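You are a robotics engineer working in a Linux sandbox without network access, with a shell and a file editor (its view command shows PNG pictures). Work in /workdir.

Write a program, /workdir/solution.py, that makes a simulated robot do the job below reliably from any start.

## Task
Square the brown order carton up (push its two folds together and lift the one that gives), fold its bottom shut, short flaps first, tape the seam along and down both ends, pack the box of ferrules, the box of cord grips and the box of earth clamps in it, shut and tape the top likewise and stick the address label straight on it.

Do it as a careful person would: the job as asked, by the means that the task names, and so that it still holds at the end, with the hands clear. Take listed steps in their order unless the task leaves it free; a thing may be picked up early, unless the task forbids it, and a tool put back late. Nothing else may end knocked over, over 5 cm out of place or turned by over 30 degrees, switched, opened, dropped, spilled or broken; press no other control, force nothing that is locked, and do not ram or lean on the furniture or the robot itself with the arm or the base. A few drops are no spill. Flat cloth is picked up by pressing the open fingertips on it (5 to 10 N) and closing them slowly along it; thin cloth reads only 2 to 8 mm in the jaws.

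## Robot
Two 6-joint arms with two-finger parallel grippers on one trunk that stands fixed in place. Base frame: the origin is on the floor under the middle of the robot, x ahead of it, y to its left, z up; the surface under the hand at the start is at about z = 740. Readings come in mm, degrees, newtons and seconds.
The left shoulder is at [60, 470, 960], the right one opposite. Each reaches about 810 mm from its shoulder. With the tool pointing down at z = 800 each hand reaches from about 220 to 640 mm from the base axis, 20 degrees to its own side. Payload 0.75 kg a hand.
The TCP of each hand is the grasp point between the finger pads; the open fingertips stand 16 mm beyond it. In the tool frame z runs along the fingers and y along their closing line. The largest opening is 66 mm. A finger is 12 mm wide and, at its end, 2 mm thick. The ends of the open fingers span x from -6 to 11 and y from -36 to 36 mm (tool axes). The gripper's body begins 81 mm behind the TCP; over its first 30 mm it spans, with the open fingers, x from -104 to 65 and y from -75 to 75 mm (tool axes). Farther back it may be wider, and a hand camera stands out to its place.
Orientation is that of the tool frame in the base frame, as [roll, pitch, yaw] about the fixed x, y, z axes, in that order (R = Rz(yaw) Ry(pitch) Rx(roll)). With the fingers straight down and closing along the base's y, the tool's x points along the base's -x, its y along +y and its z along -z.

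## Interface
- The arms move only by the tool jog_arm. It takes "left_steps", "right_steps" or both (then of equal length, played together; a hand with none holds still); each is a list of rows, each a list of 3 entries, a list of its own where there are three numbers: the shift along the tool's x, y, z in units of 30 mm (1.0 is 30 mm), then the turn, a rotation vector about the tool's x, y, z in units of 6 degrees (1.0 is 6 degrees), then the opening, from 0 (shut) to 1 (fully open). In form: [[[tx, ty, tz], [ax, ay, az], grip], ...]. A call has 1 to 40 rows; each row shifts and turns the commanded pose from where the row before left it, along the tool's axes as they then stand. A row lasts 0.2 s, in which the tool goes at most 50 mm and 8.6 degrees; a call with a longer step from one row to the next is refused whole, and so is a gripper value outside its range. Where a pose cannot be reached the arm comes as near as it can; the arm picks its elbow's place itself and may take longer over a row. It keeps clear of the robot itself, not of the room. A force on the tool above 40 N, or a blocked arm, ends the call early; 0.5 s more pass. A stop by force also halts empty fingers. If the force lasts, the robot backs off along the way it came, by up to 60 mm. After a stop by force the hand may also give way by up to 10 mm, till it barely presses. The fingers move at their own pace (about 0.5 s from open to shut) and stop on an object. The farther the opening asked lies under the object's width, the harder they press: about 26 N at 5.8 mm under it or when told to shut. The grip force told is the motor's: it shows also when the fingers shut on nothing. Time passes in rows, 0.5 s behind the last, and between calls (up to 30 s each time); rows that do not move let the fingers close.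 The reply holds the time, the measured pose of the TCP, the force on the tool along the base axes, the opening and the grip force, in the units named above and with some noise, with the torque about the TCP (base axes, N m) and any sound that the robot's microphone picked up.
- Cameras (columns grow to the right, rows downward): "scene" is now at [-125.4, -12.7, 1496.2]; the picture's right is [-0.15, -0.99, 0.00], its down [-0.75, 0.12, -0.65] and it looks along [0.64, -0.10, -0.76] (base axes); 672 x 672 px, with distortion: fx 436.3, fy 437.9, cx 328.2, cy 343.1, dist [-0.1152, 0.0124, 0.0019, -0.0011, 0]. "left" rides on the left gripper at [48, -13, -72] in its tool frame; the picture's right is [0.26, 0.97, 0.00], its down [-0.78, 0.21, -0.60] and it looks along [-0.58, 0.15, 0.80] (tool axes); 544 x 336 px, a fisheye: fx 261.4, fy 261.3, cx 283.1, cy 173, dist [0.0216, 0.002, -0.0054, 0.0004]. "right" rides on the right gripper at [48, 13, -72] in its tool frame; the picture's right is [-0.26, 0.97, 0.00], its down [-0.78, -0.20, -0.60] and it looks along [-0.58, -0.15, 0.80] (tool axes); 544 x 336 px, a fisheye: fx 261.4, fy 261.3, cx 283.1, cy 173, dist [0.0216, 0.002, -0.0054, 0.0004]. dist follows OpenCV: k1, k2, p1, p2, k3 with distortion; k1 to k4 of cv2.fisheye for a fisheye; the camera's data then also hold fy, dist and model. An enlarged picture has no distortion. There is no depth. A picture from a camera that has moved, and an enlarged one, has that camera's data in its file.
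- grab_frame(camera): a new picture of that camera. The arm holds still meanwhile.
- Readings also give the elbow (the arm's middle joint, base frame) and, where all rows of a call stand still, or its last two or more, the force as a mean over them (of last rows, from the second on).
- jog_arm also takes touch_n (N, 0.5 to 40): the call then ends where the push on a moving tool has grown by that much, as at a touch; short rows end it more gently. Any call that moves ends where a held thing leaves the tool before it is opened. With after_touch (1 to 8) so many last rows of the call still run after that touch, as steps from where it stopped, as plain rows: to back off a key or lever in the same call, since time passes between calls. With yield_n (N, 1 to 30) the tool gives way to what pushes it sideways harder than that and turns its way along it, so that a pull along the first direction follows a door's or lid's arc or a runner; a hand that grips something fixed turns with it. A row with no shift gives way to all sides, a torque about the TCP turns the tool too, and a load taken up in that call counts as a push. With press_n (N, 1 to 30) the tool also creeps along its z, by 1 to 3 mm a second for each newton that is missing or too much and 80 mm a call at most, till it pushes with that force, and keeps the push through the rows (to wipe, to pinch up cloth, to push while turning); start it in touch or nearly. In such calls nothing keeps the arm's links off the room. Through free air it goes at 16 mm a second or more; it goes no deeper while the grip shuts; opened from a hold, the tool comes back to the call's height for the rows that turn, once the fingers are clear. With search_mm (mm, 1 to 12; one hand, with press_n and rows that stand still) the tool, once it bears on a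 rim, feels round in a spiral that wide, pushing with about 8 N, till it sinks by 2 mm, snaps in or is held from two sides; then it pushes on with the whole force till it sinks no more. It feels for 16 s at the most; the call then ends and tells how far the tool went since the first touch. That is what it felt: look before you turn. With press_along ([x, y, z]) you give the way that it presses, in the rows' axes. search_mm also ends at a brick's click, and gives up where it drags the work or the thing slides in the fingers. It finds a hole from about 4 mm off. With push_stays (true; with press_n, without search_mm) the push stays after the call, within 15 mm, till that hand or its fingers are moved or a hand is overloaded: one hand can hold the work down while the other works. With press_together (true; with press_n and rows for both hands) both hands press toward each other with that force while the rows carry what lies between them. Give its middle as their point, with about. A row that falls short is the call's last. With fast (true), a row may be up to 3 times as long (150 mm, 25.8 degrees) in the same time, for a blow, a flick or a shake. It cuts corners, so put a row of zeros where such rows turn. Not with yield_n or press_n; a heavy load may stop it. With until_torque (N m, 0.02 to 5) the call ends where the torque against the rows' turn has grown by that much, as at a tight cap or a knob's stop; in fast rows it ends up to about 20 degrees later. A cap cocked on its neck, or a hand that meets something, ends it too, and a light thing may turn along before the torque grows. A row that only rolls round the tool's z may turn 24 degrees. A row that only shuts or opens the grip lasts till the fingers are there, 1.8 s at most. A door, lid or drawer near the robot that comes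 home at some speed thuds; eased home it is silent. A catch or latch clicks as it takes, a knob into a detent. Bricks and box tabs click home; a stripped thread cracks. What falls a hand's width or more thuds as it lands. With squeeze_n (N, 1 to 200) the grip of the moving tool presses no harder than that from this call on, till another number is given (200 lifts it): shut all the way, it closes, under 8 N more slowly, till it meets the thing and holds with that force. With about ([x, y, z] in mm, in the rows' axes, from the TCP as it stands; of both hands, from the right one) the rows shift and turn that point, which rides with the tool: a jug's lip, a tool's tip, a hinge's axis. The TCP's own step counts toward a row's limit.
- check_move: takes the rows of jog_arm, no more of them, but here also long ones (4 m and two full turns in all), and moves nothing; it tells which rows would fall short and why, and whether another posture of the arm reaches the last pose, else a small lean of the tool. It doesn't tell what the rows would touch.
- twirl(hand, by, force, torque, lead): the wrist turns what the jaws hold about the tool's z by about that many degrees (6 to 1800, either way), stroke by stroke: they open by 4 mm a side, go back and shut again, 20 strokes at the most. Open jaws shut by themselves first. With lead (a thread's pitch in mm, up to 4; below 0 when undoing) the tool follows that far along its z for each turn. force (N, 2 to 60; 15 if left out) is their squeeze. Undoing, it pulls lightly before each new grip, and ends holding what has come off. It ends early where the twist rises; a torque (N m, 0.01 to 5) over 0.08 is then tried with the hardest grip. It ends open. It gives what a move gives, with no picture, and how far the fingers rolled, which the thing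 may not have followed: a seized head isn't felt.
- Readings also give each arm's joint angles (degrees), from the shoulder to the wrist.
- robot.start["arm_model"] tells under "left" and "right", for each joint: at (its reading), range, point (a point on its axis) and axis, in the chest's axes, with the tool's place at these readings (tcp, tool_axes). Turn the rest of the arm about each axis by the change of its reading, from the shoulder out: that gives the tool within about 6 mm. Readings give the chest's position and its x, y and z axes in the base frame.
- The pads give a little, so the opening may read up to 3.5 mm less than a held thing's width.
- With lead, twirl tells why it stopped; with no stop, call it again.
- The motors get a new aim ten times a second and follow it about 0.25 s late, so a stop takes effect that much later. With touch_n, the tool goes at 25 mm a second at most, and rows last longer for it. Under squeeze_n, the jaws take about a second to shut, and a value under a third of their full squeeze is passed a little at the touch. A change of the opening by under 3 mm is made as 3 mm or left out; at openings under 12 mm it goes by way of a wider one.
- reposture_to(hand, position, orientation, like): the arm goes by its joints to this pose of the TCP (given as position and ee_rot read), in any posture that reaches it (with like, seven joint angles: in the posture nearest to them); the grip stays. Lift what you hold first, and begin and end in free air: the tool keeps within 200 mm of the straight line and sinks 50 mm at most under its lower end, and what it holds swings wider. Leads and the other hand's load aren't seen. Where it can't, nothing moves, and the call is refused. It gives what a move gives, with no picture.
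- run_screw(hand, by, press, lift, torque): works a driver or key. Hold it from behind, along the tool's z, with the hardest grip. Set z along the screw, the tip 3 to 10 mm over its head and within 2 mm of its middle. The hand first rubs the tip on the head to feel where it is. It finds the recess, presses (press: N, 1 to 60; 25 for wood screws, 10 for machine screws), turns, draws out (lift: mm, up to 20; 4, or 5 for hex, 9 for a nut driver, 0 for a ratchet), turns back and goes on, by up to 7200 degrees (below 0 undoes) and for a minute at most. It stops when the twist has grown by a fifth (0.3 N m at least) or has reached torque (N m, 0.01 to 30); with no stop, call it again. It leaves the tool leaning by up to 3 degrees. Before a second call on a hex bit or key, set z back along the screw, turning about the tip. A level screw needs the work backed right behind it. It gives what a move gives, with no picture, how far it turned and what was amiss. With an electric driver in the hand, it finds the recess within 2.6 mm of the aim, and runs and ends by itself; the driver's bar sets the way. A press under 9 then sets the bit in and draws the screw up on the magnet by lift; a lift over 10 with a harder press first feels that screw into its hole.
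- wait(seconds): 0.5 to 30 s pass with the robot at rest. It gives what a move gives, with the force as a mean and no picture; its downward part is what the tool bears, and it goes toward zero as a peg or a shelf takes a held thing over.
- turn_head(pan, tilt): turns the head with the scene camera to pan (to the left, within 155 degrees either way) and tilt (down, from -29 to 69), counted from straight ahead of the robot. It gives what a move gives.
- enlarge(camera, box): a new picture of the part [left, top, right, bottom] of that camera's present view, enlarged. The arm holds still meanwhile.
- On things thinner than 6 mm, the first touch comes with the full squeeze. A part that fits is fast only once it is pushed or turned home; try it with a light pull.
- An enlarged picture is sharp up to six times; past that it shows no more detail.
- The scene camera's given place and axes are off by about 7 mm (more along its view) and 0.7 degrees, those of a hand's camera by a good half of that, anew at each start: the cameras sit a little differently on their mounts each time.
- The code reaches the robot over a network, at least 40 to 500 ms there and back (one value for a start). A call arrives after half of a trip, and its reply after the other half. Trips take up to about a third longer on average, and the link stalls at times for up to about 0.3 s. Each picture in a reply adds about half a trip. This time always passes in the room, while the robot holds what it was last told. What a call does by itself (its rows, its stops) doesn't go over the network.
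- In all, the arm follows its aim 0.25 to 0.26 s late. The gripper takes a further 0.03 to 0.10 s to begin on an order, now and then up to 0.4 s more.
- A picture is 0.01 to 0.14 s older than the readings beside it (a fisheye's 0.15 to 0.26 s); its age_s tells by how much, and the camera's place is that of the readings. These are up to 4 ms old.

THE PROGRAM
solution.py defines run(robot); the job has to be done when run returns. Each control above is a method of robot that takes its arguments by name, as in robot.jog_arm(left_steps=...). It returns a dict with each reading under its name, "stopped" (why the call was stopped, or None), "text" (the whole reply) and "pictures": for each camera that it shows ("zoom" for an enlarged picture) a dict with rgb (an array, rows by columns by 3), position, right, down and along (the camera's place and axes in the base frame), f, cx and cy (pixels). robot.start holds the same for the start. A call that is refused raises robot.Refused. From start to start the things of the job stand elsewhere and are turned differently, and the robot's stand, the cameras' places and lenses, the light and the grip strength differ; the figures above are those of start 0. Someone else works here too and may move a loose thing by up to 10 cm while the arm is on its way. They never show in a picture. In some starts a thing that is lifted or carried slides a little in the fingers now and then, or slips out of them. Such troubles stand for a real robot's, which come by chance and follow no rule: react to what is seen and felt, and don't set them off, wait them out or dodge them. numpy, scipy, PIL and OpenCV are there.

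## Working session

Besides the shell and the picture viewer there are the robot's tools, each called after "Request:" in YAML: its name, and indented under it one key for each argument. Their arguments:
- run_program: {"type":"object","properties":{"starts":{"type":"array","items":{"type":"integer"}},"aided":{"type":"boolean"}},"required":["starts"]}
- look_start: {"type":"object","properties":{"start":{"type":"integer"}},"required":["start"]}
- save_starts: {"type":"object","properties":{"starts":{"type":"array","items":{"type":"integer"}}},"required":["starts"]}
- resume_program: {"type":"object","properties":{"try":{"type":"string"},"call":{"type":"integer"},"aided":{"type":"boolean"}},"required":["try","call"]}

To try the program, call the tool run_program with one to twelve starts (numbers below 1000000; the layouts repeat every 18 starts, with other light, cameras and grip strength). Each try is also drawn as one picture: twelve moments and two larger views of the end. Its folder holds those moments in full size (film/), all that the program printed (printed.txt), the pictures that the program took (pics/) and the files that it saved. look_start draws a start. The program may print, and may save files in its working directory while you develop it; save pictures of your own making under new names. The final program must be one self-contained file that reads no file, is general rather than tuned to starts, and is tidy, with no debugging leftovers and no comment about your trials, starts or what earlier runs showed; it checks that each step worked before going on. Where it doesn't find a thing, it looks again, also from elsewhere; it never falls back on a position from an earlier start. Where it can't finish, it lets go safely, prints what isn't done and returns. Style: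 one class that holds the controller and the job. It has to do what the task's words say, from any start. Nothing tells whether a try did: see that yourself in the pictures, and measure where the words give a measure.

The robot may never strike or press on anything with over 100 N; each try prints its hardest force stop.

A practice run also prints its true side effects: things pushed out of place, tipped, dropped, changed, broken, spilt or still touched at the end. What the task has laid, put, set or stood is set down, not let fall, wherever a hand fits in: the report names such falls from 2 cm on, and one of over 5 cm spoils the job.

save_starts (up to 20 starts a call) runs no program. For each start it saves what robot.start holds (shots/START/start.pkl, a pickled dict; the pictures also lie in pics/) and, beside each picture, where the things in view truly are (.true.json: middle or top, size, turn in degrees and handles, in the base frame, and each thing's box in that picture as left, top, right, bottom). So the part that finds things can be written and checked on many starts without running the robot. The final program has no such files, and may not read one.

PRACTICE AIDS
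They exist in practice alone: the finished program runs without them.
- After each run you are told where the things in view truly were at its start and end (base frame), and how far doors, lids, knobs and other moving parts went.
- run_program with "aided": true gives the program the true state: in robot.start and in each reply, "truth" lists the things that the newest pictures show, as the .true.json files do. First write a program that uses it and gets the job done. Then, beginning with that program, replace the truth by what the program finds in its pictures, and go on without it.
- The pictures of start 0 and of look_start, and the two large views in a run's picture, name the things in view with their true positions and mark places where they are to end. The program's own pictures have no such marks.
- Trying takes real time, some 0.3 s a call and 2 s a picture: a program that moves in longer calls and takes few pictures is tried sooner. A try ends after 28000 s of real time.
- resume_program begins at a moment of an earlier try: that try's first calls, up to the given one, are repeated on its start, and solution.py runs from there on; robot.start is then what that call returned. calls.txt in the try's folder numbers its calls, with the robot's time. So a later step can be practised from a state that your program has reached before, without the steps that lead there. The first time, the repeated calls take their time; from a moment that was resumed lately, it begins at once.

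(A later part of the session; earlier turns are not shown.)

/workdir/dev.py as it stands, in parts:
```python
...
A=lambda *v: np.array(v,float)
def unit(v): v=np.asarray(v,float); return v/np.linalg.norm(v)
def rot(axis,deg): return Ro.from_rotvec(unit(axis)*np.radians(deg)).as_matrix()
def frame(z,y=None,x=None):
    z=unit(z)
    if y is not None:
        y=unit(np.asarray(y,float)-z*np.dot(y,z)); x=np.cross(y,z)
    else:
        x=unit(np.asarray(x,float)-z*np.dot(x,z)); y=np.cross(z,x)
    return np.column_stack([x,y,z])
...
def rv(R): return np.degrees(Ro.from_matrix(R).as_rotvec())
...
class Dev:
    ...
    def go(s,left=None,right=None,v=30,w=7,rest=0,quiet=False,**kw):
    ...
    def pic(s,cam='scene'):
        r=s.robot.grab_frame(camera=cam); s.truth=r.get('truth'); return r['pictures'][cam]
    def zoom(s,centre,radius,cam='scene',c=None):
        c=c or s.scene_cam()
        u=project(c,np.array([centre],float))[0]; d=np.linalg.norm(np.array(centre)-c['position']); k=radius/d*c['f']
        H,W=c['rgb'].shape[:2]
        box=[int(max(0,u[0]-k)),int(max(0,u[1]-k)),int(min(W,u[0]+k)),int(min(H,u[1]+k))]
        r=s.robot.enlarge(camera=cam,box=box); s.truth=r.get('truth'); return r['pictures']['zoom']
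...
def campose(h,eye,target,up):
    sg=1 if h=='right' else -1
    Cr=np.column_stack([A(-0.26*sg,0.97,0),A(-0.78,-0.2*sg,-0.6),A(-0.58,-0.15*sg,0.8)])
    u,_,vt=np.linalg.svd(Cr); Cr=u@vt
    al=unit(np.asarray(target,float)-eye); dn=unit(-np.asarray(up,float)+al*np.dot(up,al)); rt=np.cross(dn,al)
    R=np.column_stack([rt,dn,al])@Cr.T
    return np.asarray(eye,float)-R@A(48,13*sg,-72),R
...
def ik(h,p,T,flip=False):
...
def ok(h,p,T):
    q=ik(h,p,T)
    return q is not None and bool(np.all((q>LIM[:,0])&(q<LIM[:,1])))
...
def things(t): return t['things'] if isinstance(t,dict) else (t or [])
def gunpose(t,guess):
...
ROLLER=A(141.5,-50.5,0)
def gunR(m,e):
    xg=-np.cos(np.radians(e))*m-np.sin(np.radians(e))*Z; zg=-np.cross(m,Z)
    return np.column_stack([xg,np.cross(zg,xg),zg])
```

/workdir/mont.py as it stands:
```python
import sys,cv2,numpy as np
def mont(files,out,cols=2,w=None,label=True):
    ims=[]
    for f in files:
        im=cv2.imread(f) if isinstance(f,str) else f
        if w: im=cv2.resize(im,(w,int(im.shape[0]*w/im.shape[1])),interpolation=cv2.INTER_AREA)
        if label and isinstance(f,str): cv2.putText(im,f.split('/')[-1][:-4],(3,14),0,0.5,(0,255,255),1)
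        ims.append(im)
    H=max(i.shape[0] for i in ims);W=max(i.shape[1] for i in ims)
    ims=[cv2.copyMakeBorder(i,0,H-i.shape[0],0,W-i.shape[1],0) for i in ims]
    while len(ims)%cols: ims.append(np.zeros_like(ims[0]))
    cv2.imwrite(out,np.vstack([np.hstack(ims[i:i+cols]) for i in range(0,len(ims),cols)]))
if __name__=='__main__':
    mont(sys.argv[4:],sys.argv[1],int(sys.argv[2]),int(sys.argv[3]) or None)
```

View /workdir/v/a.png

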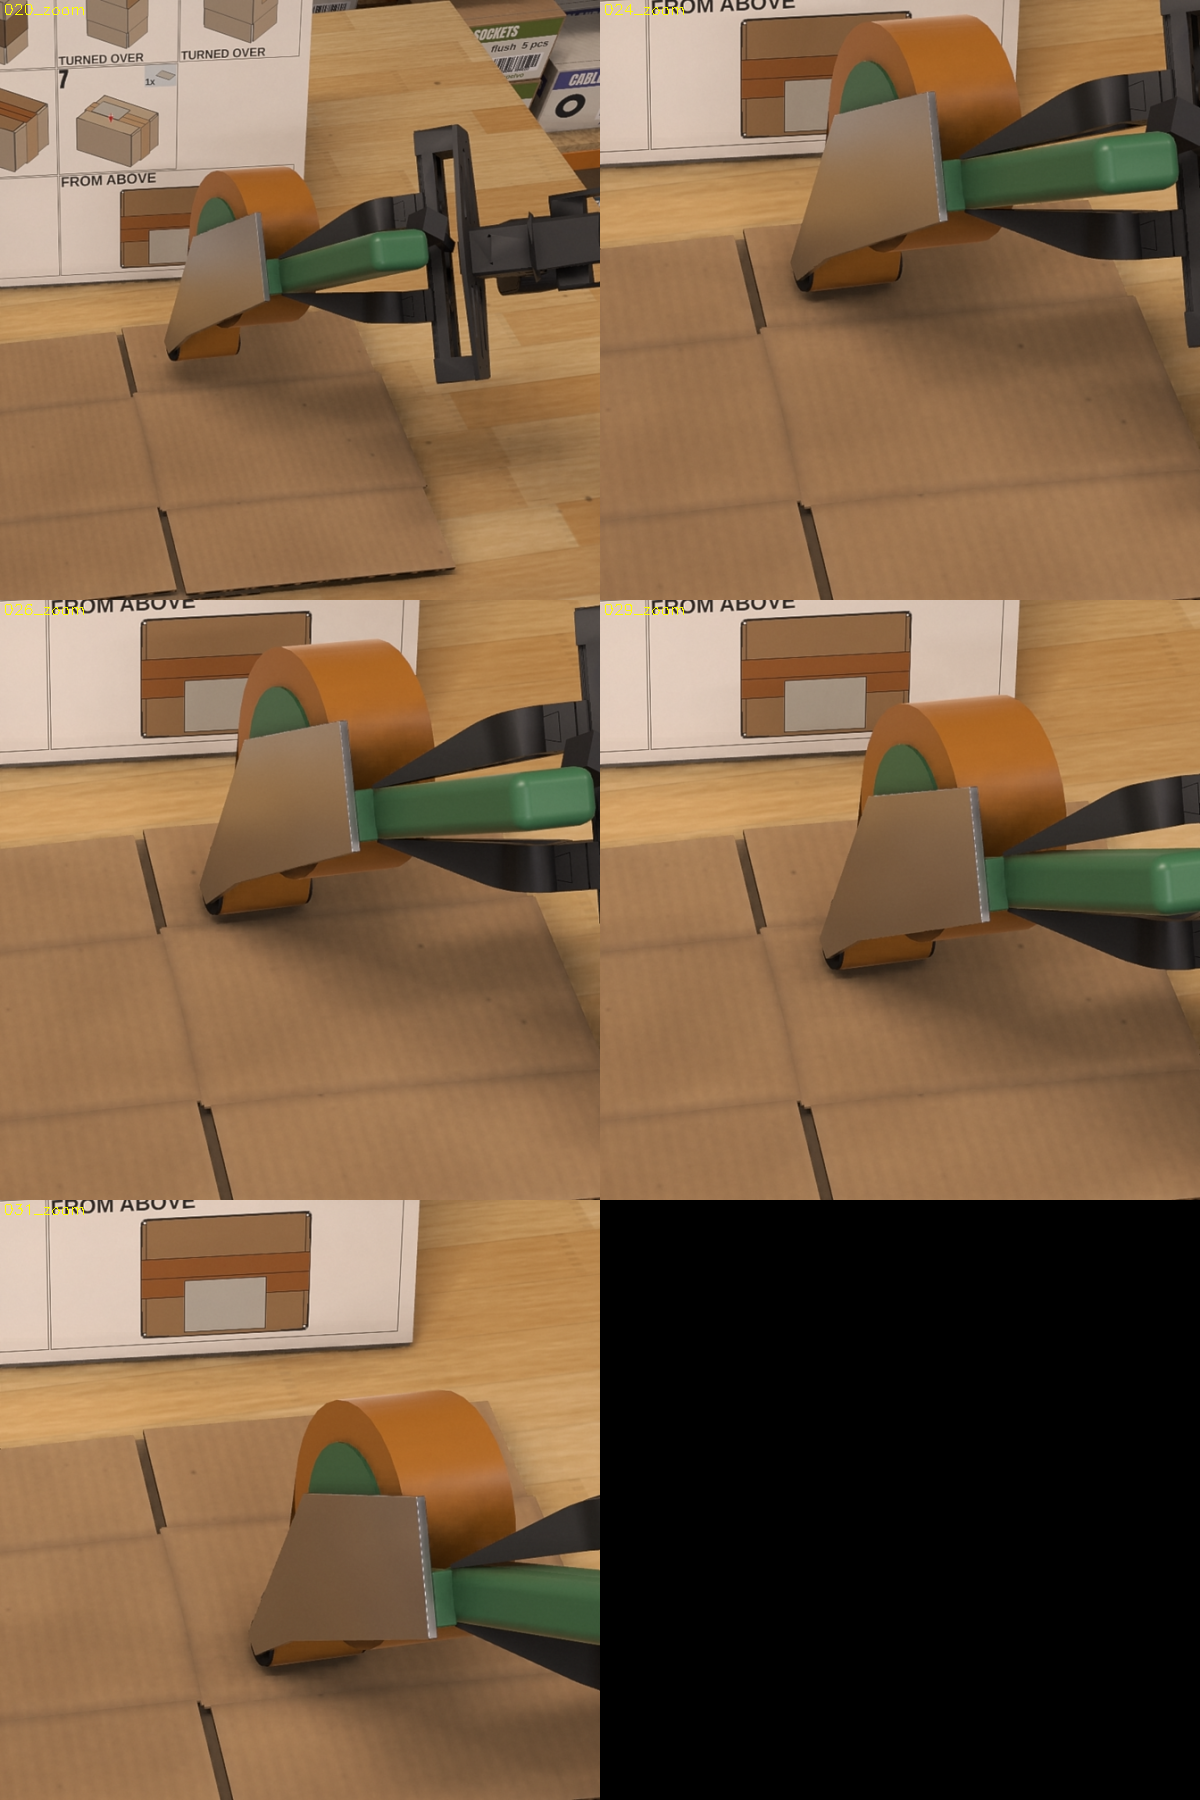

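```bash
cd /workdir; cat > solution.py <<'EOF'
import sys; sys.path.insert(0,'/workdir')
from dev import *
def run(robot):
    d=Dev(robot)
    a=np.radians(38); S={'Rt':frame(A(np.sin(a),0,-np.cos(a)),x=-X),'pt':A(-46,-16,0)}
    def rel(c0=A(430,-280,800),r=150,fit=False):
        d.zoom(c0,r)
        p,R=d.pose('right'); gp=gunpose(d.truth,R@S['Rt'].T)
        if gp is None: print('no gun'); return
        c,G=gp; k=[x for x in things(d.truth) if x['name']=='brown order carton']
        print('  TCP in gun',G.T@(p-c),'rot',rv(S['Rt']@R.T@G),'roller',c+G@ROLLER,'elev %.0f'%np.degrees(np.arcsin(-G[2,0])),np.round(G[:,2],2).tolist(),[(x['centre'],x['yaw']) for x in k])
        if fit: S['Rt']=G.T@R; S['pt']=G.T@(p-c)
    def pose(roller,G): return (roller+G@(S['pt']-ROLLER),G@S['Rt'])
    G=gunR(-X,45)
    rel(fit=True)
    d.go(right=pose(A(500,-300,780),G),v=5,rest=4); rel()
    for z in (755,745,735):
        d.go(right=pose(A(500,-300,z),G),v=5,rest=4); rel()
    d.go(right=pose(A(480,-300,735),G),v=4,rest=4); rel()
    d.go(right=pose(A(440,-300,735),G),v=4,rest=4); rel()
    d.go(right=pose(A(380,-300,735),G),v=4,rest=4); rel()
EOF
```

```text
(no output)
```

Request:
resume_program:
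  try: "017_start0"
  call: 15
  aided: true

```text
start 0: the program ran to its end; ended at 55 s after 16 calls; force stops 0; side effects: oc gun is still touched; picture: runs/019_start0/film.png
truly, at the start (base frame, mm): brown order carton middle [408.0, -176.0, 742.0], turned -93.0 degrees; box of ferrules middle [296.0, 17.0, 765.0], turned -86.0 degrees; brown order carton inside top [358.0, -173.0, 813.0], turned -93.0 degrees; box of cord grips middle [388.0, 19.0, 766.0], turned -93.0 degrees; box of earth clamps middle [480.0, 20.0, 764.0], turned -87.0 degrees; address label middle [476.0, 187.0, 815.0], turned -93.0 degrees; brown order carton back top flap middle [492.0, -320.0, 751.0], turned to 0.0 degrees (shut 90.0, open 0.0); brown order carton back wall middle [401.0, -315.0, 751.0], turned to 178.0 degrees (shut 90.0, open 0.0); order tray middle [388.0, 19.0, 745.0], turned -89.0 degrees; label feeder middle [509.0, 185.0, 777.0], turned -93.0 degrees; brown order carton back bottom flap middle [309.0, -311.0, 751.0], turned to 0.0 degrees (shut 90.0, open 0.0); brown order carton front top flap middle [499.0, -180.0, 742.0], turned to 0.0 degrees (shut 90.0, open 0.0); green tape gun middle [485.0, -535.0, 769.0], turned 3.0 degrees; brown order carton left top flap middle [497.0, -150.0, 748.0], turned to 0.0 degrees (shut 90.0, open 0.0); carton leaflet middle [693.0, -194.0, 873.0], turned -95.0 degrees; brown order carton left wall middle [409.0, -146.0, 748.0], turned to 2.0 degrees (shut 90.0, open 0.0)
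truly, at the end (base frame, mm): brown order carton middle [408.0, -176.0, 745.0], turned -93.0 degrees; box of ferrules middle [296.0, 17.0, 765.0], turned -86.0 degrees; brown order carton inside top [358.0, -176.0, 817.0], turned -93.0 degrees; box of cord grips middle [388.0, 19.0, 766.0], turned -93.0 degrees; box of earth clamps middle [480.0, 20.0, 764.0], turned -87.0 degrees; address label middle [476.0, 187.0, 815.0], turned -93.0 degrees; green tape gun middle [329.0, -300.0, 887.0], turned 2.0 degrees; brown order carton back bottom flap middle [309.0, -311.0, 749.0], turned to 0.0 degrees (shut 90.0, open 0.0); brown order carton back wall middle [401.0, -316.0, 749.0], turned to 178.0 degrees (shut 90.0, open 0.0); brown order carton front bottom flap middle [317.0, -171.0, 745.0], turned to -0.0 degrees (shut 90.0, open 0.0); brown order carton left bottom flap middle [322.0, -141.0, 753.0], turned to 0.0 degrees (shut 90.0, open 0.0); brown order carton left wall middle [409.0, -146.0, 753.0], turned to 2.0 degrees (shut 90.0, open 0.0); brown order carton back top flap middle [492.0, -320.0, 749.0], turned to 0.4 degrees (shut 90.0, open 0.0); brown order carton front top flap middle [499.0, -180.0, 745.0], turned to 0.0 degrees (shut 90.0, open 0.0); label feeder middle [509.0, 185.0, 777.0], turned -93.0 degrees; brown order carton left top flap middle [497.0, -150.0, 753.0], turned to 0.0 degrees (shut 90.0, open 0.0)
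truly, parts that move: brown order carton back top flap turns from 90 (shut) to 0 (open) degrees: 0 at the start, 0 to 0.7 on the way, 0.4 at the end; brown order carton back wall turns from 90 (shut) to 0 (open) degrees: 178 at the start, 178 to 178 on the way, 178 at the end; brown order carton back bottom flap turns from 90 (shut) to 0 (open) degrees: 0 at the start, 0 to 0 on the way, 0 at the end; brown order carton front top flap turns from 90 (shut) to 0 (open) degrees: 0 at the start, 0 to 0 on the way, 0 at the end; brown order carton left top flap turns from 90 (shut) to 0 (open) degrees: 0 at the start, 0 to 0 on the way, 0 at the end; brown order carton left wall turns from 90 (shut) to 0 (open) degrees: 2 at the start, 2 to 2 on the way, 2 at the end; brown order carton right bottom flap turns from 90 (shut) to 0 (open) degrees: -0 at the start, -0 to -0 on the way, -0 at the end; brown order carton front bottom flap turns from 90 (shut) to 0 (open) degrees: 0 at the start, 0 to 0 on the way, -0 at the end
  TCP in gun [-37.9 -17.7   9.3] rot [ 1.5  6.6 -3.1] roller [ 470.6 -269.6  795.3] elev 49 [0.05, -0.99, -0.1] [([408.0, -176.0, 742.0], -93.0)]
t36 R p [ 397.4 -309.6  937.3] err [ 1.1 -0.3  7.2] [ 0.2 -1.2 -0. ] F [ 1.  -2.2 -0.6] w 21.6 26.5 q [  4  -3 144 102  43 -14]
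  TCP in gun [-37.9 -19.    9.6] rot [-0.2 -0.1  0.3] roller [ 505.8 -300.   790.9] elev 44 [-0.0, -1.0, -0.0] [([408.0, -176.0, 742.0], -93.0)]
t39 R p [ 398.2 -309.7  912.9] err [ 1.9 -0.4  7.8] [-0.  -1.1  0. ] F [ 0.9 -0.5  0.2] w 21.6 25.3 q [  4   2 144 107  45 -22]
  TCP in gun [-37.8 -19.5   9.7] rot [ 0.  -0.   0.4] roller [ 506.8 -300.   766.9] elev 44 [0.0, -1.0, 0.0] [([408.0, -176.0, 742.0], -93.0)]
t41 R p [ 400.7 -309.1  906.2] err [ 4.4  0.2 11.1] [-0.5 -2.7  0.6] F [-1.   0.5  4.1] w 21.6 26.5 q [  4   4 144 110  46 -28]
  TCP in gun [-37.8 -19.7   9.7] rot [0.3 0.3 0.9] roller [ 514.9 -298.4  764.6] elev 41 [0.01, -1.0, 0.0] [([408.0, -176.0, 742.0], -93.0)]
t43 R p [ 402.9 -308.4  900.6] err [ 6.6  0.9 15.5] [-0.8 -4.4  1.2] F [-0.5  0.   5.9] w 21.6 25.6 q [  4   6 145 113  47 -32]
  TCP in gun [-37.7 -20.4   9.9] rot [1.  0.2 1.9] roller [ 524.  -296.9  765.2] elev 39 [0.01, -1.0, -0.0] [([408.0, -176.0, 742.0], -93.0)]
t46 R p [ 385.4 -310.1  895.7] err [ 9.1 -0.8 10.6] [-1.1 -4.4  1. ] F [ 5.7 -0.6  0.2] w 22.1 25.3 q [  4   5 148 115  48 -35]
  TCP in gun [-38.4 -19.9   9.4] rot [1.8 1.1 4.1] roller [ 511.7 -296.9  764.3] elev 36 [0.01, -1.0, -0.02] [([408.0, -176.0, 744.0], -93.0)]
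t50 R p [ 345.6 -310.7  894.3] err [ 9.3 -1.4  9.2] [-1.1 -4.6  1. ] F [ 4.7 -1.4 -0.2] w 22.1 26.1 q [  5   0 156 119  49 -40]
  TCP in gun [-39.2 -20.2   9.5] rot [1.4 1.7 4.7] roller [ 474.4 -295.7  764.5] elev 36 [0.03, -1.0, -0.02] [([408.0, -176.0, 745.0], -93.0)]
t55 R p [ 285.9 -309.8  892.4] err [ 9.6 -0.5  7.3] [-1.2 -5.   1.2] F [ 4.  -1.   1.2] w 22.1 26.2 q [  8  -8 168 125  50 -45]
  TCP in gun [-39.5 -20.8   8.9] rot [2.6 1.8 4.9] roller [ 416.5 -294.4  764.3] elev 35 [0.02, -1.0, -0.03] [([408.0, -176.0, 745.0], -93.0)]
```

```bash
cd /workdir; python3 mont.py v/a.png 3 450 $(ls runs/019_start0/pics/*zoom.png | tail -6)
```

```text
(no output)
```

View /workdir/v/a.png

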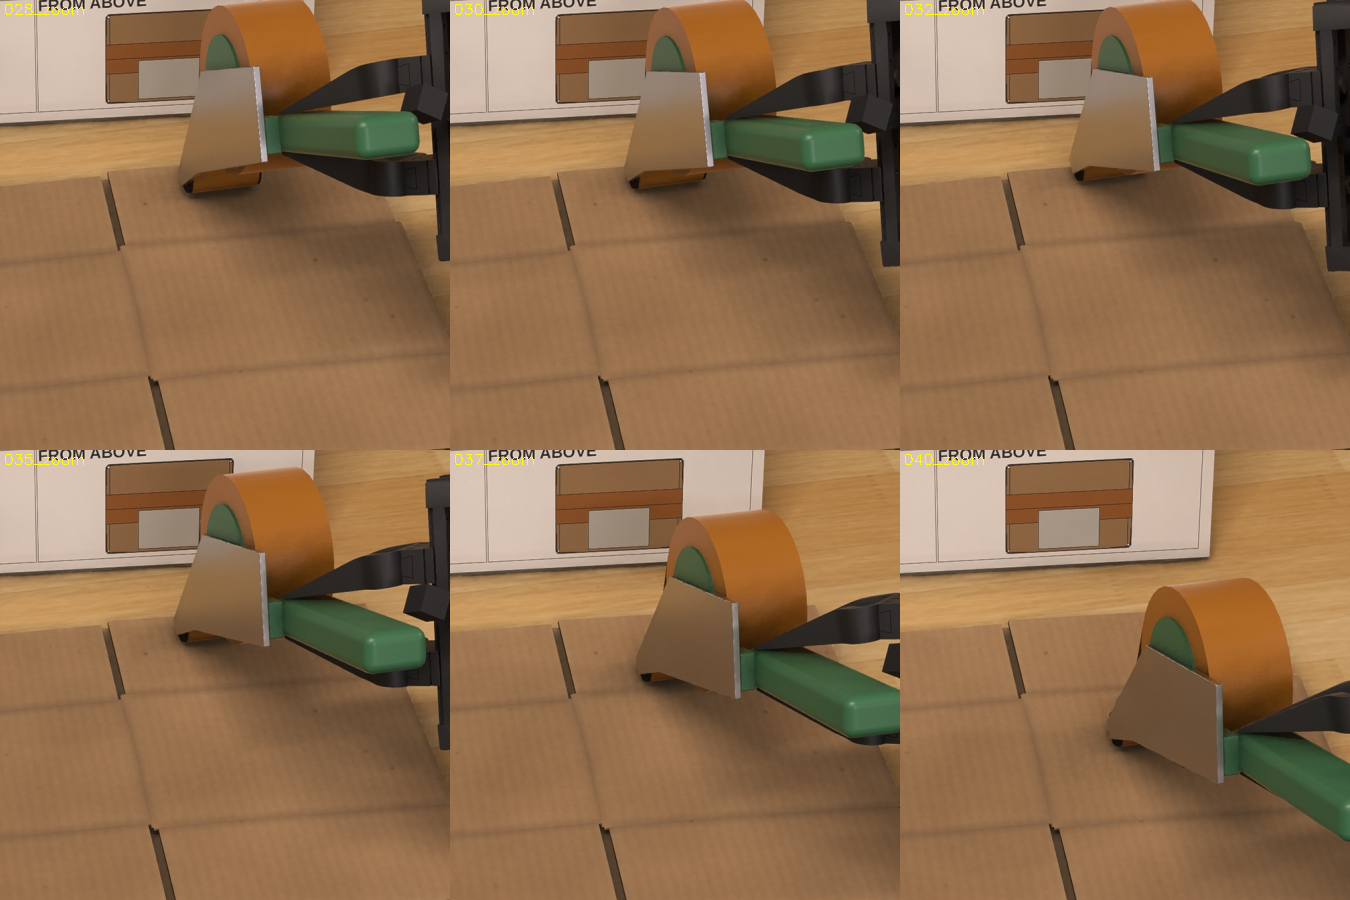

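```bash
cd /workdir; tail -3 runs/019_start0/calls.txt; cat > solution.py <<'EOF'
import sys; sys.path.insert(0,'/workdir')
from dev import *
def run(robot):
    d=Dev(robot)
    p,R=campose('left',A(480,-130,900),A(440,-300,770),Z); print(ik('left',p,R))
    d.goq(left=(p,R),rest=2)
    d.pic('left')
    p=d.cmd['right'][0]
    d.go(right=(p+70*Z,None),v=5,rest=4); d.pic('left'); d.zoom(A(430,-280,800),150)
    d.go(right=(p+130*Z,None),v=5,rest=4); d.pic('left'); d.zoom(A(430,-280,800),150)
EOF
```

```text
29 50.0 s enlarge
30 54.6 s jog_arm
31 54.7 s enlarge
```

Request:
resume_program:
  try: "019_start0"
  call: 31
  aided: true

```text
start 0: the program crashed; ended at 55 s after 0 calls; force stops 0; side effects: oc gun is still touched; picture: runs/020_start0/film.png
truly, at the start (base frame, mm): brown order carton middle [408.0, -176.0, 742.0], turned -93.0 degrees; box of ferrules middle [296.0, 17.0, 765.0], turned -86.0 degrees; brown order carton inside top [358.0, -173.0, 813.0], turned -93.0 degrees; box of cord grips middle [388.0, 19.0, 766.0], turned -93.0 degrees; box of earth clamps middle [480.0, 20.0, 764.0], turned -87.0 degrees; address label middle [476.0, 187.0, 815.0], turned -93.0 degrees; brown order carton back top flap middle [492.0, -320.0, 751.0], turned to 0.0 degrees (shut 90.0, open 0.0); brown order carton back wall middle [401.0, -315.0, 751.0], turned to 178.0 degrees (shut 90.0, open 0.0); order tray middle [388.0, 19.0, 745.0], turned -89.0 degrees; label feeder middle [509.0, 185.0, 777.0], turned -93.0 degrees; brown order carton back bottom flap middle [309.0, -311.0, 751.0], turned to 0.0 degrees (shut 90.0, open 0.0); brown order carton front top flap middle [499.0, -180.0, 742.0], turned to 0.0 degrees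 (shut 90.0, open 0.0); green tape gun middle [485.0, -535.0, 769.0], turned 3.0 degrees; brown order carton left top flap middle [497.0, -150.0, 748.0], turned to 0.0 degrees (shut 90.0, open 0.0); carton leaflet middle [693.0, -194.0, 873.0], turned -95.0 degrees; brown order carton left wall middle [409.0, -146.0, 748.0], turned to 2.0 degrees (shut 90.0, open 0.0)
truly, at the end (base frame, mm): brown order carton middle [408.0, -176.0, 745.0], turned -93.0 degrees; box of ferrules middle [296.0, 17.0, 765.0], turned -86.0 degrees; brown order carton inside top [358.0, -176.0, 817.0], turned -93.0 degrees; box of cord grips middle [388.0, 19.0, 766.0], turned -93.0 degrees; box of earth clamps middle [480.0, 20.0, 764.0], turned -87.0 degrees; address label middle [476.0, 187.0, 815.0], turned -93.0 degrees; green tape gun middle [329.0, -300.0, 887.0], turned 2.0 degrees; brown order carton back bottom flap middle [309.0, -311.0, 749.0], turned to 0.0 degrees (shut 90.0, open 0.0); brown order carton back wall middle [401.0, -316.0, 749.0], turned to 178.0 degrees (shut 90.0, open 0.0); brown order carton front bottom flap middle [317.0, -171.0, 745.0], turned to -0.0 degrees (shut 90.0, open 0.0); brown order carton left bottom flap middle [322.0, -141.0, 753.0], turned to 0.0 degrees (shut 90.0, open 0.0); brown order carton left wall middle [409.0, -146.0, 753.0], turned to 2.0 degrees (shut 90.0, open 0.0); brown order carton back top flap middle [492.0, -320.0, 749.0], turned to 0.4 degrees (shut 90.0, open 0.0); brown order carton front top flap middle [499.0, -180.0, 745.0], turned to 0.0 degrees (shut 90.0, open 0.0); label feeder middle [509.0, 185.0, 777.0], turned -93.0 degrees; brown order carton left top flap middle [497.0, -150.0, 753.0], turned to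 0.0 degrees (shut 90.0, open 0.0)
truly, parts that move: brown order carton back top flap turns from 90 (shut) to 0 (open) degrees: 0 at the start, 0 to 0.7 on the way, 0.4 at the end; brown order carton back wall turns from 90 (shut) to 0 (open) degrees: 178 at the start, 178 to 178 on the way, 178 at the end; brown order carton back bottom flap turns from 90 (shut) to 0 (open) degrees: 0 at the start, 0 to 0 on the way, 0 at the end; brown order carton front top flap turns from 90 (shut) to 0 (open) degrees: 0 at the start, 0 to 0 on the way, 0 at the end; brown order carton left top flap turns from 90 (shut) to 0 (open) degrees: 0 at the start, 0 to 0 on the way, 0 at the end; brown order carton left wall turns from 90 (shut) to 0 (open) degrees: 2 at the start, 2 to 2 on the way, 2 at the end; brown order carton front bottom flap turns from 90 (shut) to 0 (open) degrees: 0 at the start, 0 to 0 on the way, -0 at the end; brown order carton left bottom flap turns from 90 (shut) to 0 (open) degrees: 0 at the start, 0 to 0 on the way, 0 at the end
None
Traceback (most recent call last):
  File "solution.py", line 6, in run
    d.goq(left=(p,R),rest=2)
    ~~~~~^^^^^^^^^^^^^^^^^^^
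  File "/workdir/dev.py", line 155, in _goq
    ways={h:s.jway(h,*x,flip=flip) for h,x in (('left',left),('right',right)) if x is not None}
            ~~~~~~^^^^^^^^^^^^^^^^
  File "/workdir/dev.py", line 151, in _jway
    assert q1 is not None and np.all((q1>LIM[:,0])&(q1<LIM[:,1])),(h,q1)
           ^^^^^^^^^^^^^^^^^^^^^^^^^^^^^^^^^^^^^^^^^^^^^^^^^^^^^^
AssertionError: ('left', None)
```

```bash
cd /workdir; python3 mont.py v/a.png 3 540 $(ls runs/020_start0/pics/*left.png | tail -3) $(ls runs/020_start0/pics/*zoom.png | tail -2)
```

```text
ls: cannot access 'runs/020_start0/pics/*left.png': No such file or directory
```

View /workdir/v/a.png

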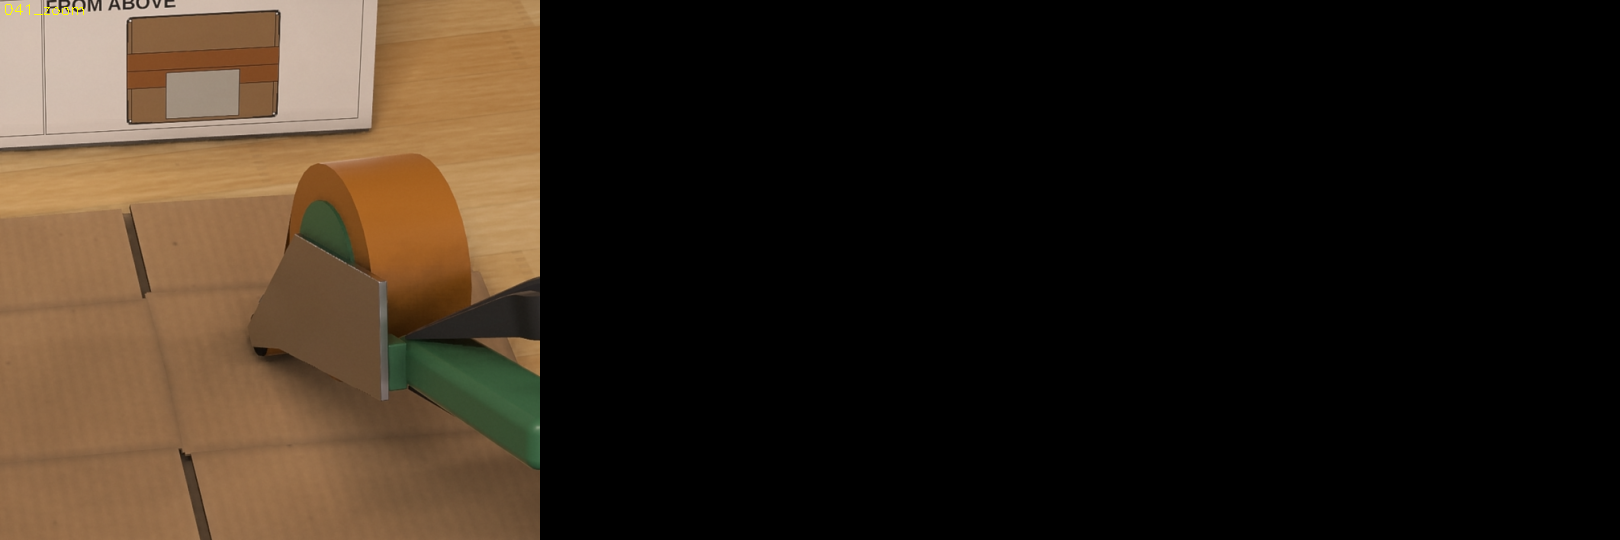

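```bash
cd /workdir; cat >> dev.py <<'EOF'
def viewpose(h,eye,target):
    best=None; al=unit(np.asarray(target,float)-eye)
    for a in range(0,360,15):
        up=rot(al,a)@unit(Z-al*al[2]); p,R=campose(h,np.asarray(eye,float),target,up); q=ik(h,p,R)
        if q is None or not ok(h,p,R): continue
        c=abs(q[3])+abs(q[5])+(200 if abs(q[4])<15 else 0)+(500 if min(p[2],(p+R@A(-104,0,-100))[2])<800 else 0)
        if best is None or c<best[0]: best=(c,p,R)
    return best[1:]
EOF
cat > solution.py <<'EOF'
import sys; sys.path.insert(0,'/workdir')
from dev import *
def run(robot):
    d=Dev(robot)
    p,R=viewpose('left',A(490,-110,900),A(440,-300,770)); print(ik('left',p,R))
    d.goq(left=(p,R),rest=2)
    d.pic('left')
    p=d.cmd['right'][0]
    d.go(right=(p+70*Z,None),v=5,rest=4); d.pic('left'); d.zoom(A(430,-280,800),150)
    d.go(right=(p+130*Z,None),v=5,rest=4); d.pic('left'); d.zoom(A(430,-280,800),150)
EOF
python3 -c "
from dev import *
p,R=viewpose('left',A(490,-110,900),A(440,-300,770)); print(p,R,ik('left',p,R))"
```

```text
[ 474.5 -181.5  852. ] [[ 0.8 -0.4  0.4]
 [ 0.1 -0.6 -0.8]
 [ 0.5  0.7 -0.4]] [  55.9   69.5   33.6   25.5   14.6 -154.1]
```

Request:
resume_program:
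  try: "019_start0"
  call: 31
  aided: true

```text
start 0: the program ran to its end; ended at 71 s after 9 calls; force stops 0; side effects: oc gun is still touched; picture: runs/021_start0/film.png
truly, at the start (base frame, mm): brown order carton middle [408.0, -176.0, 742.0], turned -93.0 degrees; box of ferrules middle [296.0, 17.0, 765.0], turned -86.0 degrees; brown order carton inside top [358.0, -173.0, 813.0], turned -93.0 degrees; box of cord grips middle [388.0, 19.0, 766.0], turned -93.0 degrees; box of earth clamps middle [480.0, 20.0, 764.0], turned -87.0 degrees; address label middle [476.0, 187.0, 815.0], turned -93.0 degrees; brown order carton back top flap middle [492.0, -320.0, 751.0], turned to 0.0 degrees (shut 90.0, open 0.0); brown order carton back wall middle [401.0, -315.0, 751.0], turned to 178.0 degrees (shut 90.0, open 0.0); order tray middle [388.0, 19.0, 745.0], turned -89.0 degrees; label feeder middle [509.0, 185.0, 777.0], turned -93.0 degrees; brown order carton back bottom flap middle [309.0, -311.0, 751.0], turned to 0.0 degrees (shut 90.0, open 0.0); brown order carton front top flap middle [499.0, -180.0, 742.0], turned to 0.0 degrees (shut 90.0, open 0.0); green tape gun middle [485.0, -535.0, 769.0], turned 3.0 degrees; brown order carton left top flap middle [497.0, -150.0, 748.0], turned to 0.0 degrees (shut 90.0, open 0.0); carton leaflet middle [693.0, -194.0, 873.0], turned -95.0 degrees; brown order carton left wall middle [409.0, -146.0, 748.0], turned to 2.0 degrees (shut 90.0, open 0.0)
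truly, at the end (base frame, mm): brown order carton middle [408.0, -176.0, 742.0], turned -93.0 degrees; box of ferrules middle [296.0, 17.0, 765.0], turned -86.0 degrees; brown order carton inside top [358.0, -173.0, 813.0], turned -93.0 degrees; box of cord grips middle [388.0, 19.0, 766.0], turned -93.0 degrees; box of earth clamps middle [480.0, 20.0, 764.0], turned -87.0 degrees; address label middle [476.0, 187.0, 815.0], turned -93.0 degrees; green tape gun middle [321.0, -305.0, 992.0], turned 1.0 degrees; brown order carton left top flap middle [497.0, -150.0, 748.0], turned to 0.0 degrees (shut 90.0, open 0.0); brown order carton front top flap middle [499.0, -180.0, 742.0], turned to 0.0 degrees (shut 90.0, open 0.0); brown order carton left wall middle [409.0, -146.0, 748.0], turned to 2.0 degrees (shut 90.0, open 0.0); brown order carton back top flap middle [492.0, -320.0, 750.0], turned to 0.4 degrees (shut 90.0, open 0.0); brown order carton back wall middle [401.0, -315.0, 751.0], turned to 178.0 degrees (shut 90.0, open 0.0); brown order carton left bottom flap middle [322.0, -141.0, 748.0], turned to 0.0 degrees (shut 90.0, open 0.0); brown order carton front bottom flap middle [317.0, -171.0, 742.0], turned to -0.0 degrees (shut 90.0, open 0.0); carton leaflet middle [693.0, -194.0, 873.0], turned -95.0 degrees; brown order carton back bottom flap middle [309.0, -311.0, 751.0], turned to 0.0 degrees (shut 90.0, open 0.0)
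truly, parts that move: brown order carton back top flap turns from 90 (shut) to 0 (open) degrees: 0 at the start, 0 to 0.4 on the way, 0.4 at the end; brown order carton back wall turns from 90 (shut) to 0 (open) degrees: 178 at the start, 178 to 178 on the way, 178 at the end; brown order carton back bottom flap turns from 90 (shut) to 0 (open) degrees: 0 at the start, 0 to 0 on the way, 0 at the end; brown order carton front top flap turns from 90 (shut) to 0 (open) degrees: 0 at the start, 0 to 0 on the way, 0 at the end; brown order carton left top flap turns from 90 (shut) to 0 (open) degrees: 0 at the start, 0 to 0 on the way, 0 at the end; brown order carton left wall turns from 90 (shut) to 0 (open) degrees: 2 at the start, 2 to 2 on the way, 2 at the end; brown order carton front bottom flap turns from 90 (shut) to 0 (open) degrees: -0 at the start, -0 to -0 on the way, -0 at the end; brown order carton left bottom flap turns from 90 (shut) to 0 (open) degrees: 0 at the start, 0 to 0 on the way, 0 at the end
[  55.9   69.5   33.6   25.5   14.6 -154.1]
t62 L p [ 477.3 -180.9  852.7] err [2.8 0.6 0.7] [ 0.5 -0.1  0.4] F [-10.1  10.    3.3] w 66.0 0.0 q [  56   70   32   22   16 -151]
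t66 R p [ 278.1 -310.6  950.3] err [ -7.6  -0.7 -12.1] [ 1.1  4.7 -1. ] F [ 1.  -0.1 -9.2] w 21.8 26.1 q [  8 -31 163  94  39   0]
t71 R p [ 281.9 -313.2 1008.5] err [ -3.8  -3.3 -13.9] [ 1.   4.8 -1. ] F [ 1.7  2.1 -9.5] w 21.8 26.2 q [  7 -41 155  72  43  28]
```

```bash
cd /workdir; python3 mont.py v/a.png 3 540 $(ls runs/021_start0/pics/*left.png | tail -3) $(ls runs/021_start0/pics/*zoom.png | tail -2)
```

```text
(no output)
```

View /workdir/v/a.png

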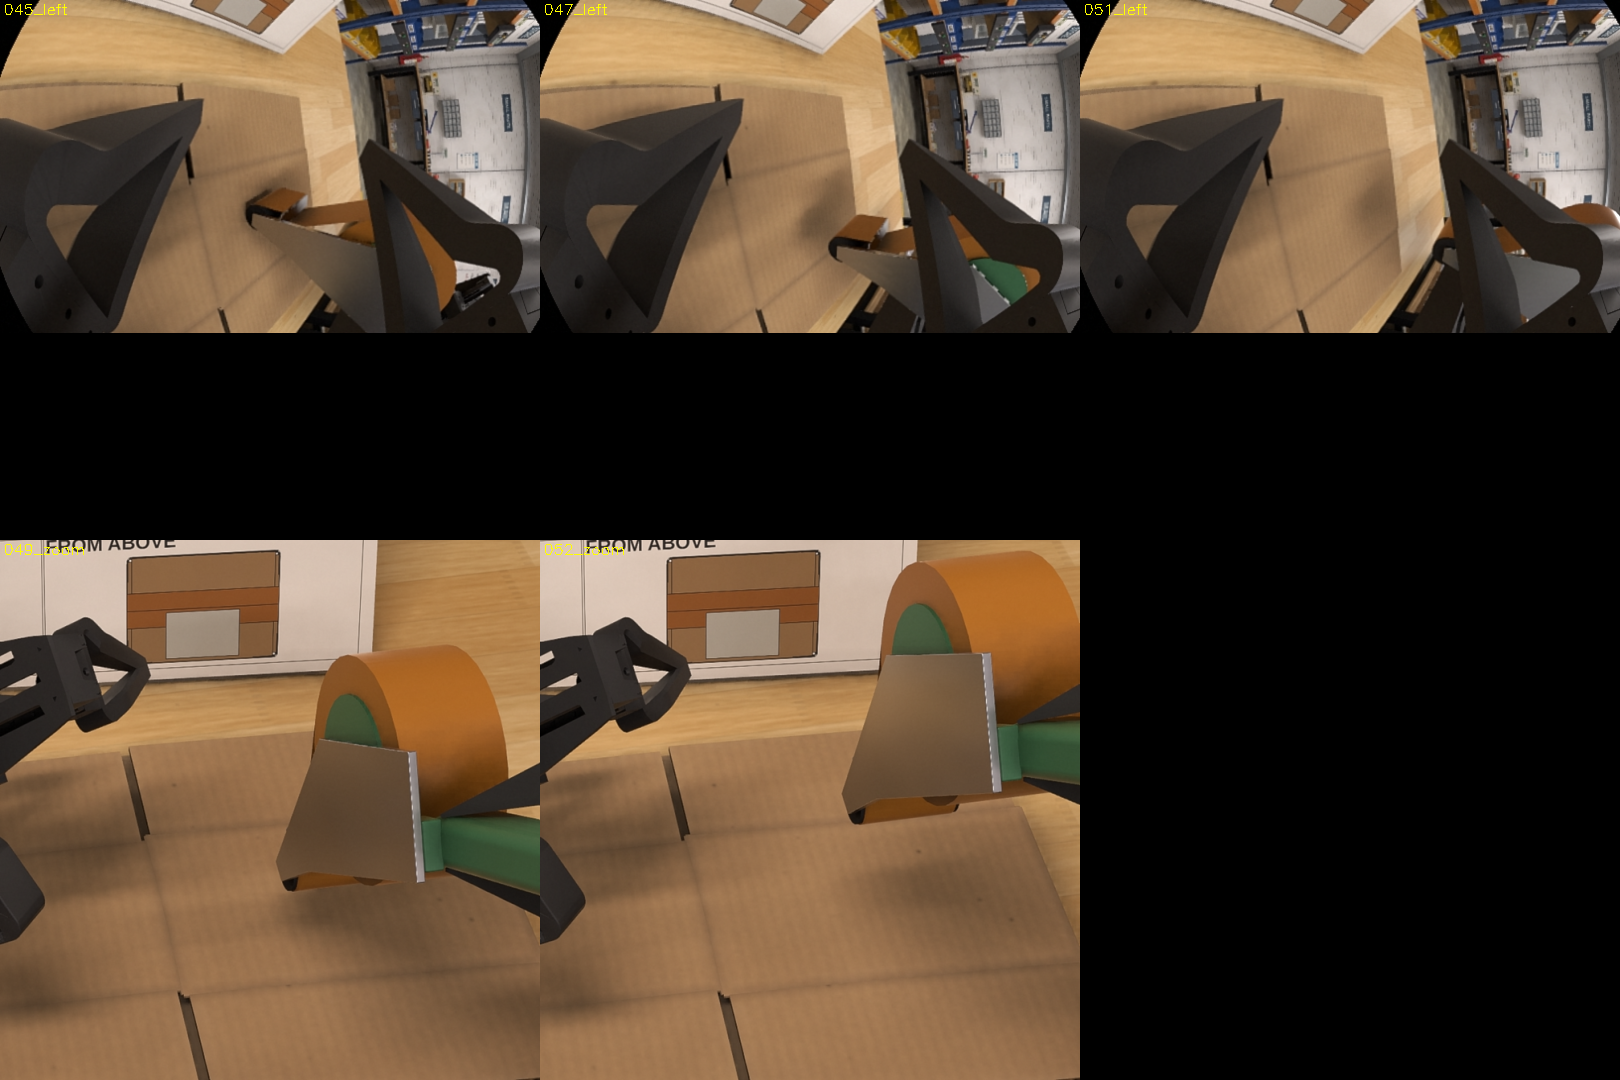

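```bash
cd /workdir; python3 mont.py v/a.png 3 540 runs/003_start0/pics/0{08,11,15,18,22}_zoom.png runs/003_start0/pics/014_right.png
```

```text
(no output)
```

View /workdir/v/a.png

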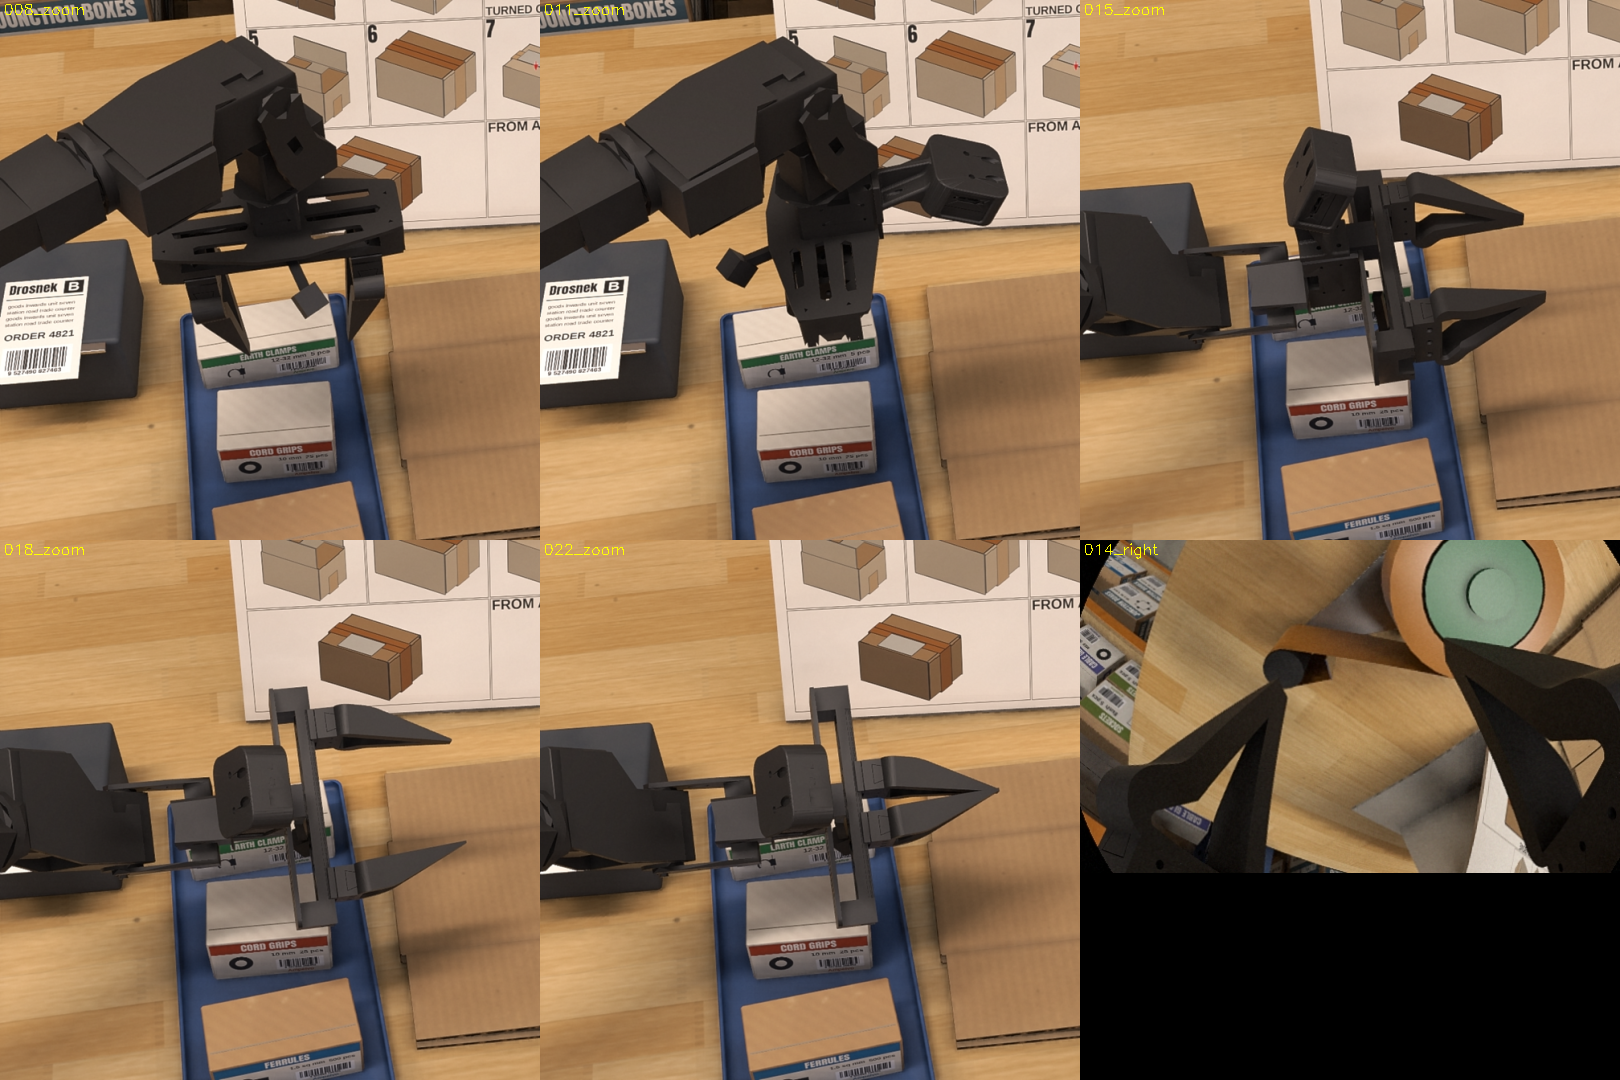

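```bash
cd /workdir; ls runs/014_start0/pics | grep png; python3 mont.py v/a.png 3 540 $(ls runs/014_start0/pics/*zoom.png | head -6)
```

```text
000_left.png
000_right.png
000_scene.pngls: cannot access 'runs/014_start0/pics/*zoom.png': No such file or directory
Traceback (most recent call last):
  File "/workdir/mont.py", line 14, in <module>
    mont(sys.argv[4:],sys.argv[1],int(sys.argv[2]),int(sys.argv[3]) or None)
    ~~~~^^^^^^^^^^^^^^^^^^^^^^^^^^^^^^^^^^^^^^^^^^^^^^^^^^^^^^^^^^^^^^^^^^^^
  File "/workdir/mont.py", line 9, in mont
    H=max(i.shape[0] for i in ims);W=max(i.shape[1] for i in ims)
ValueError: max() iterable argument is empty
```

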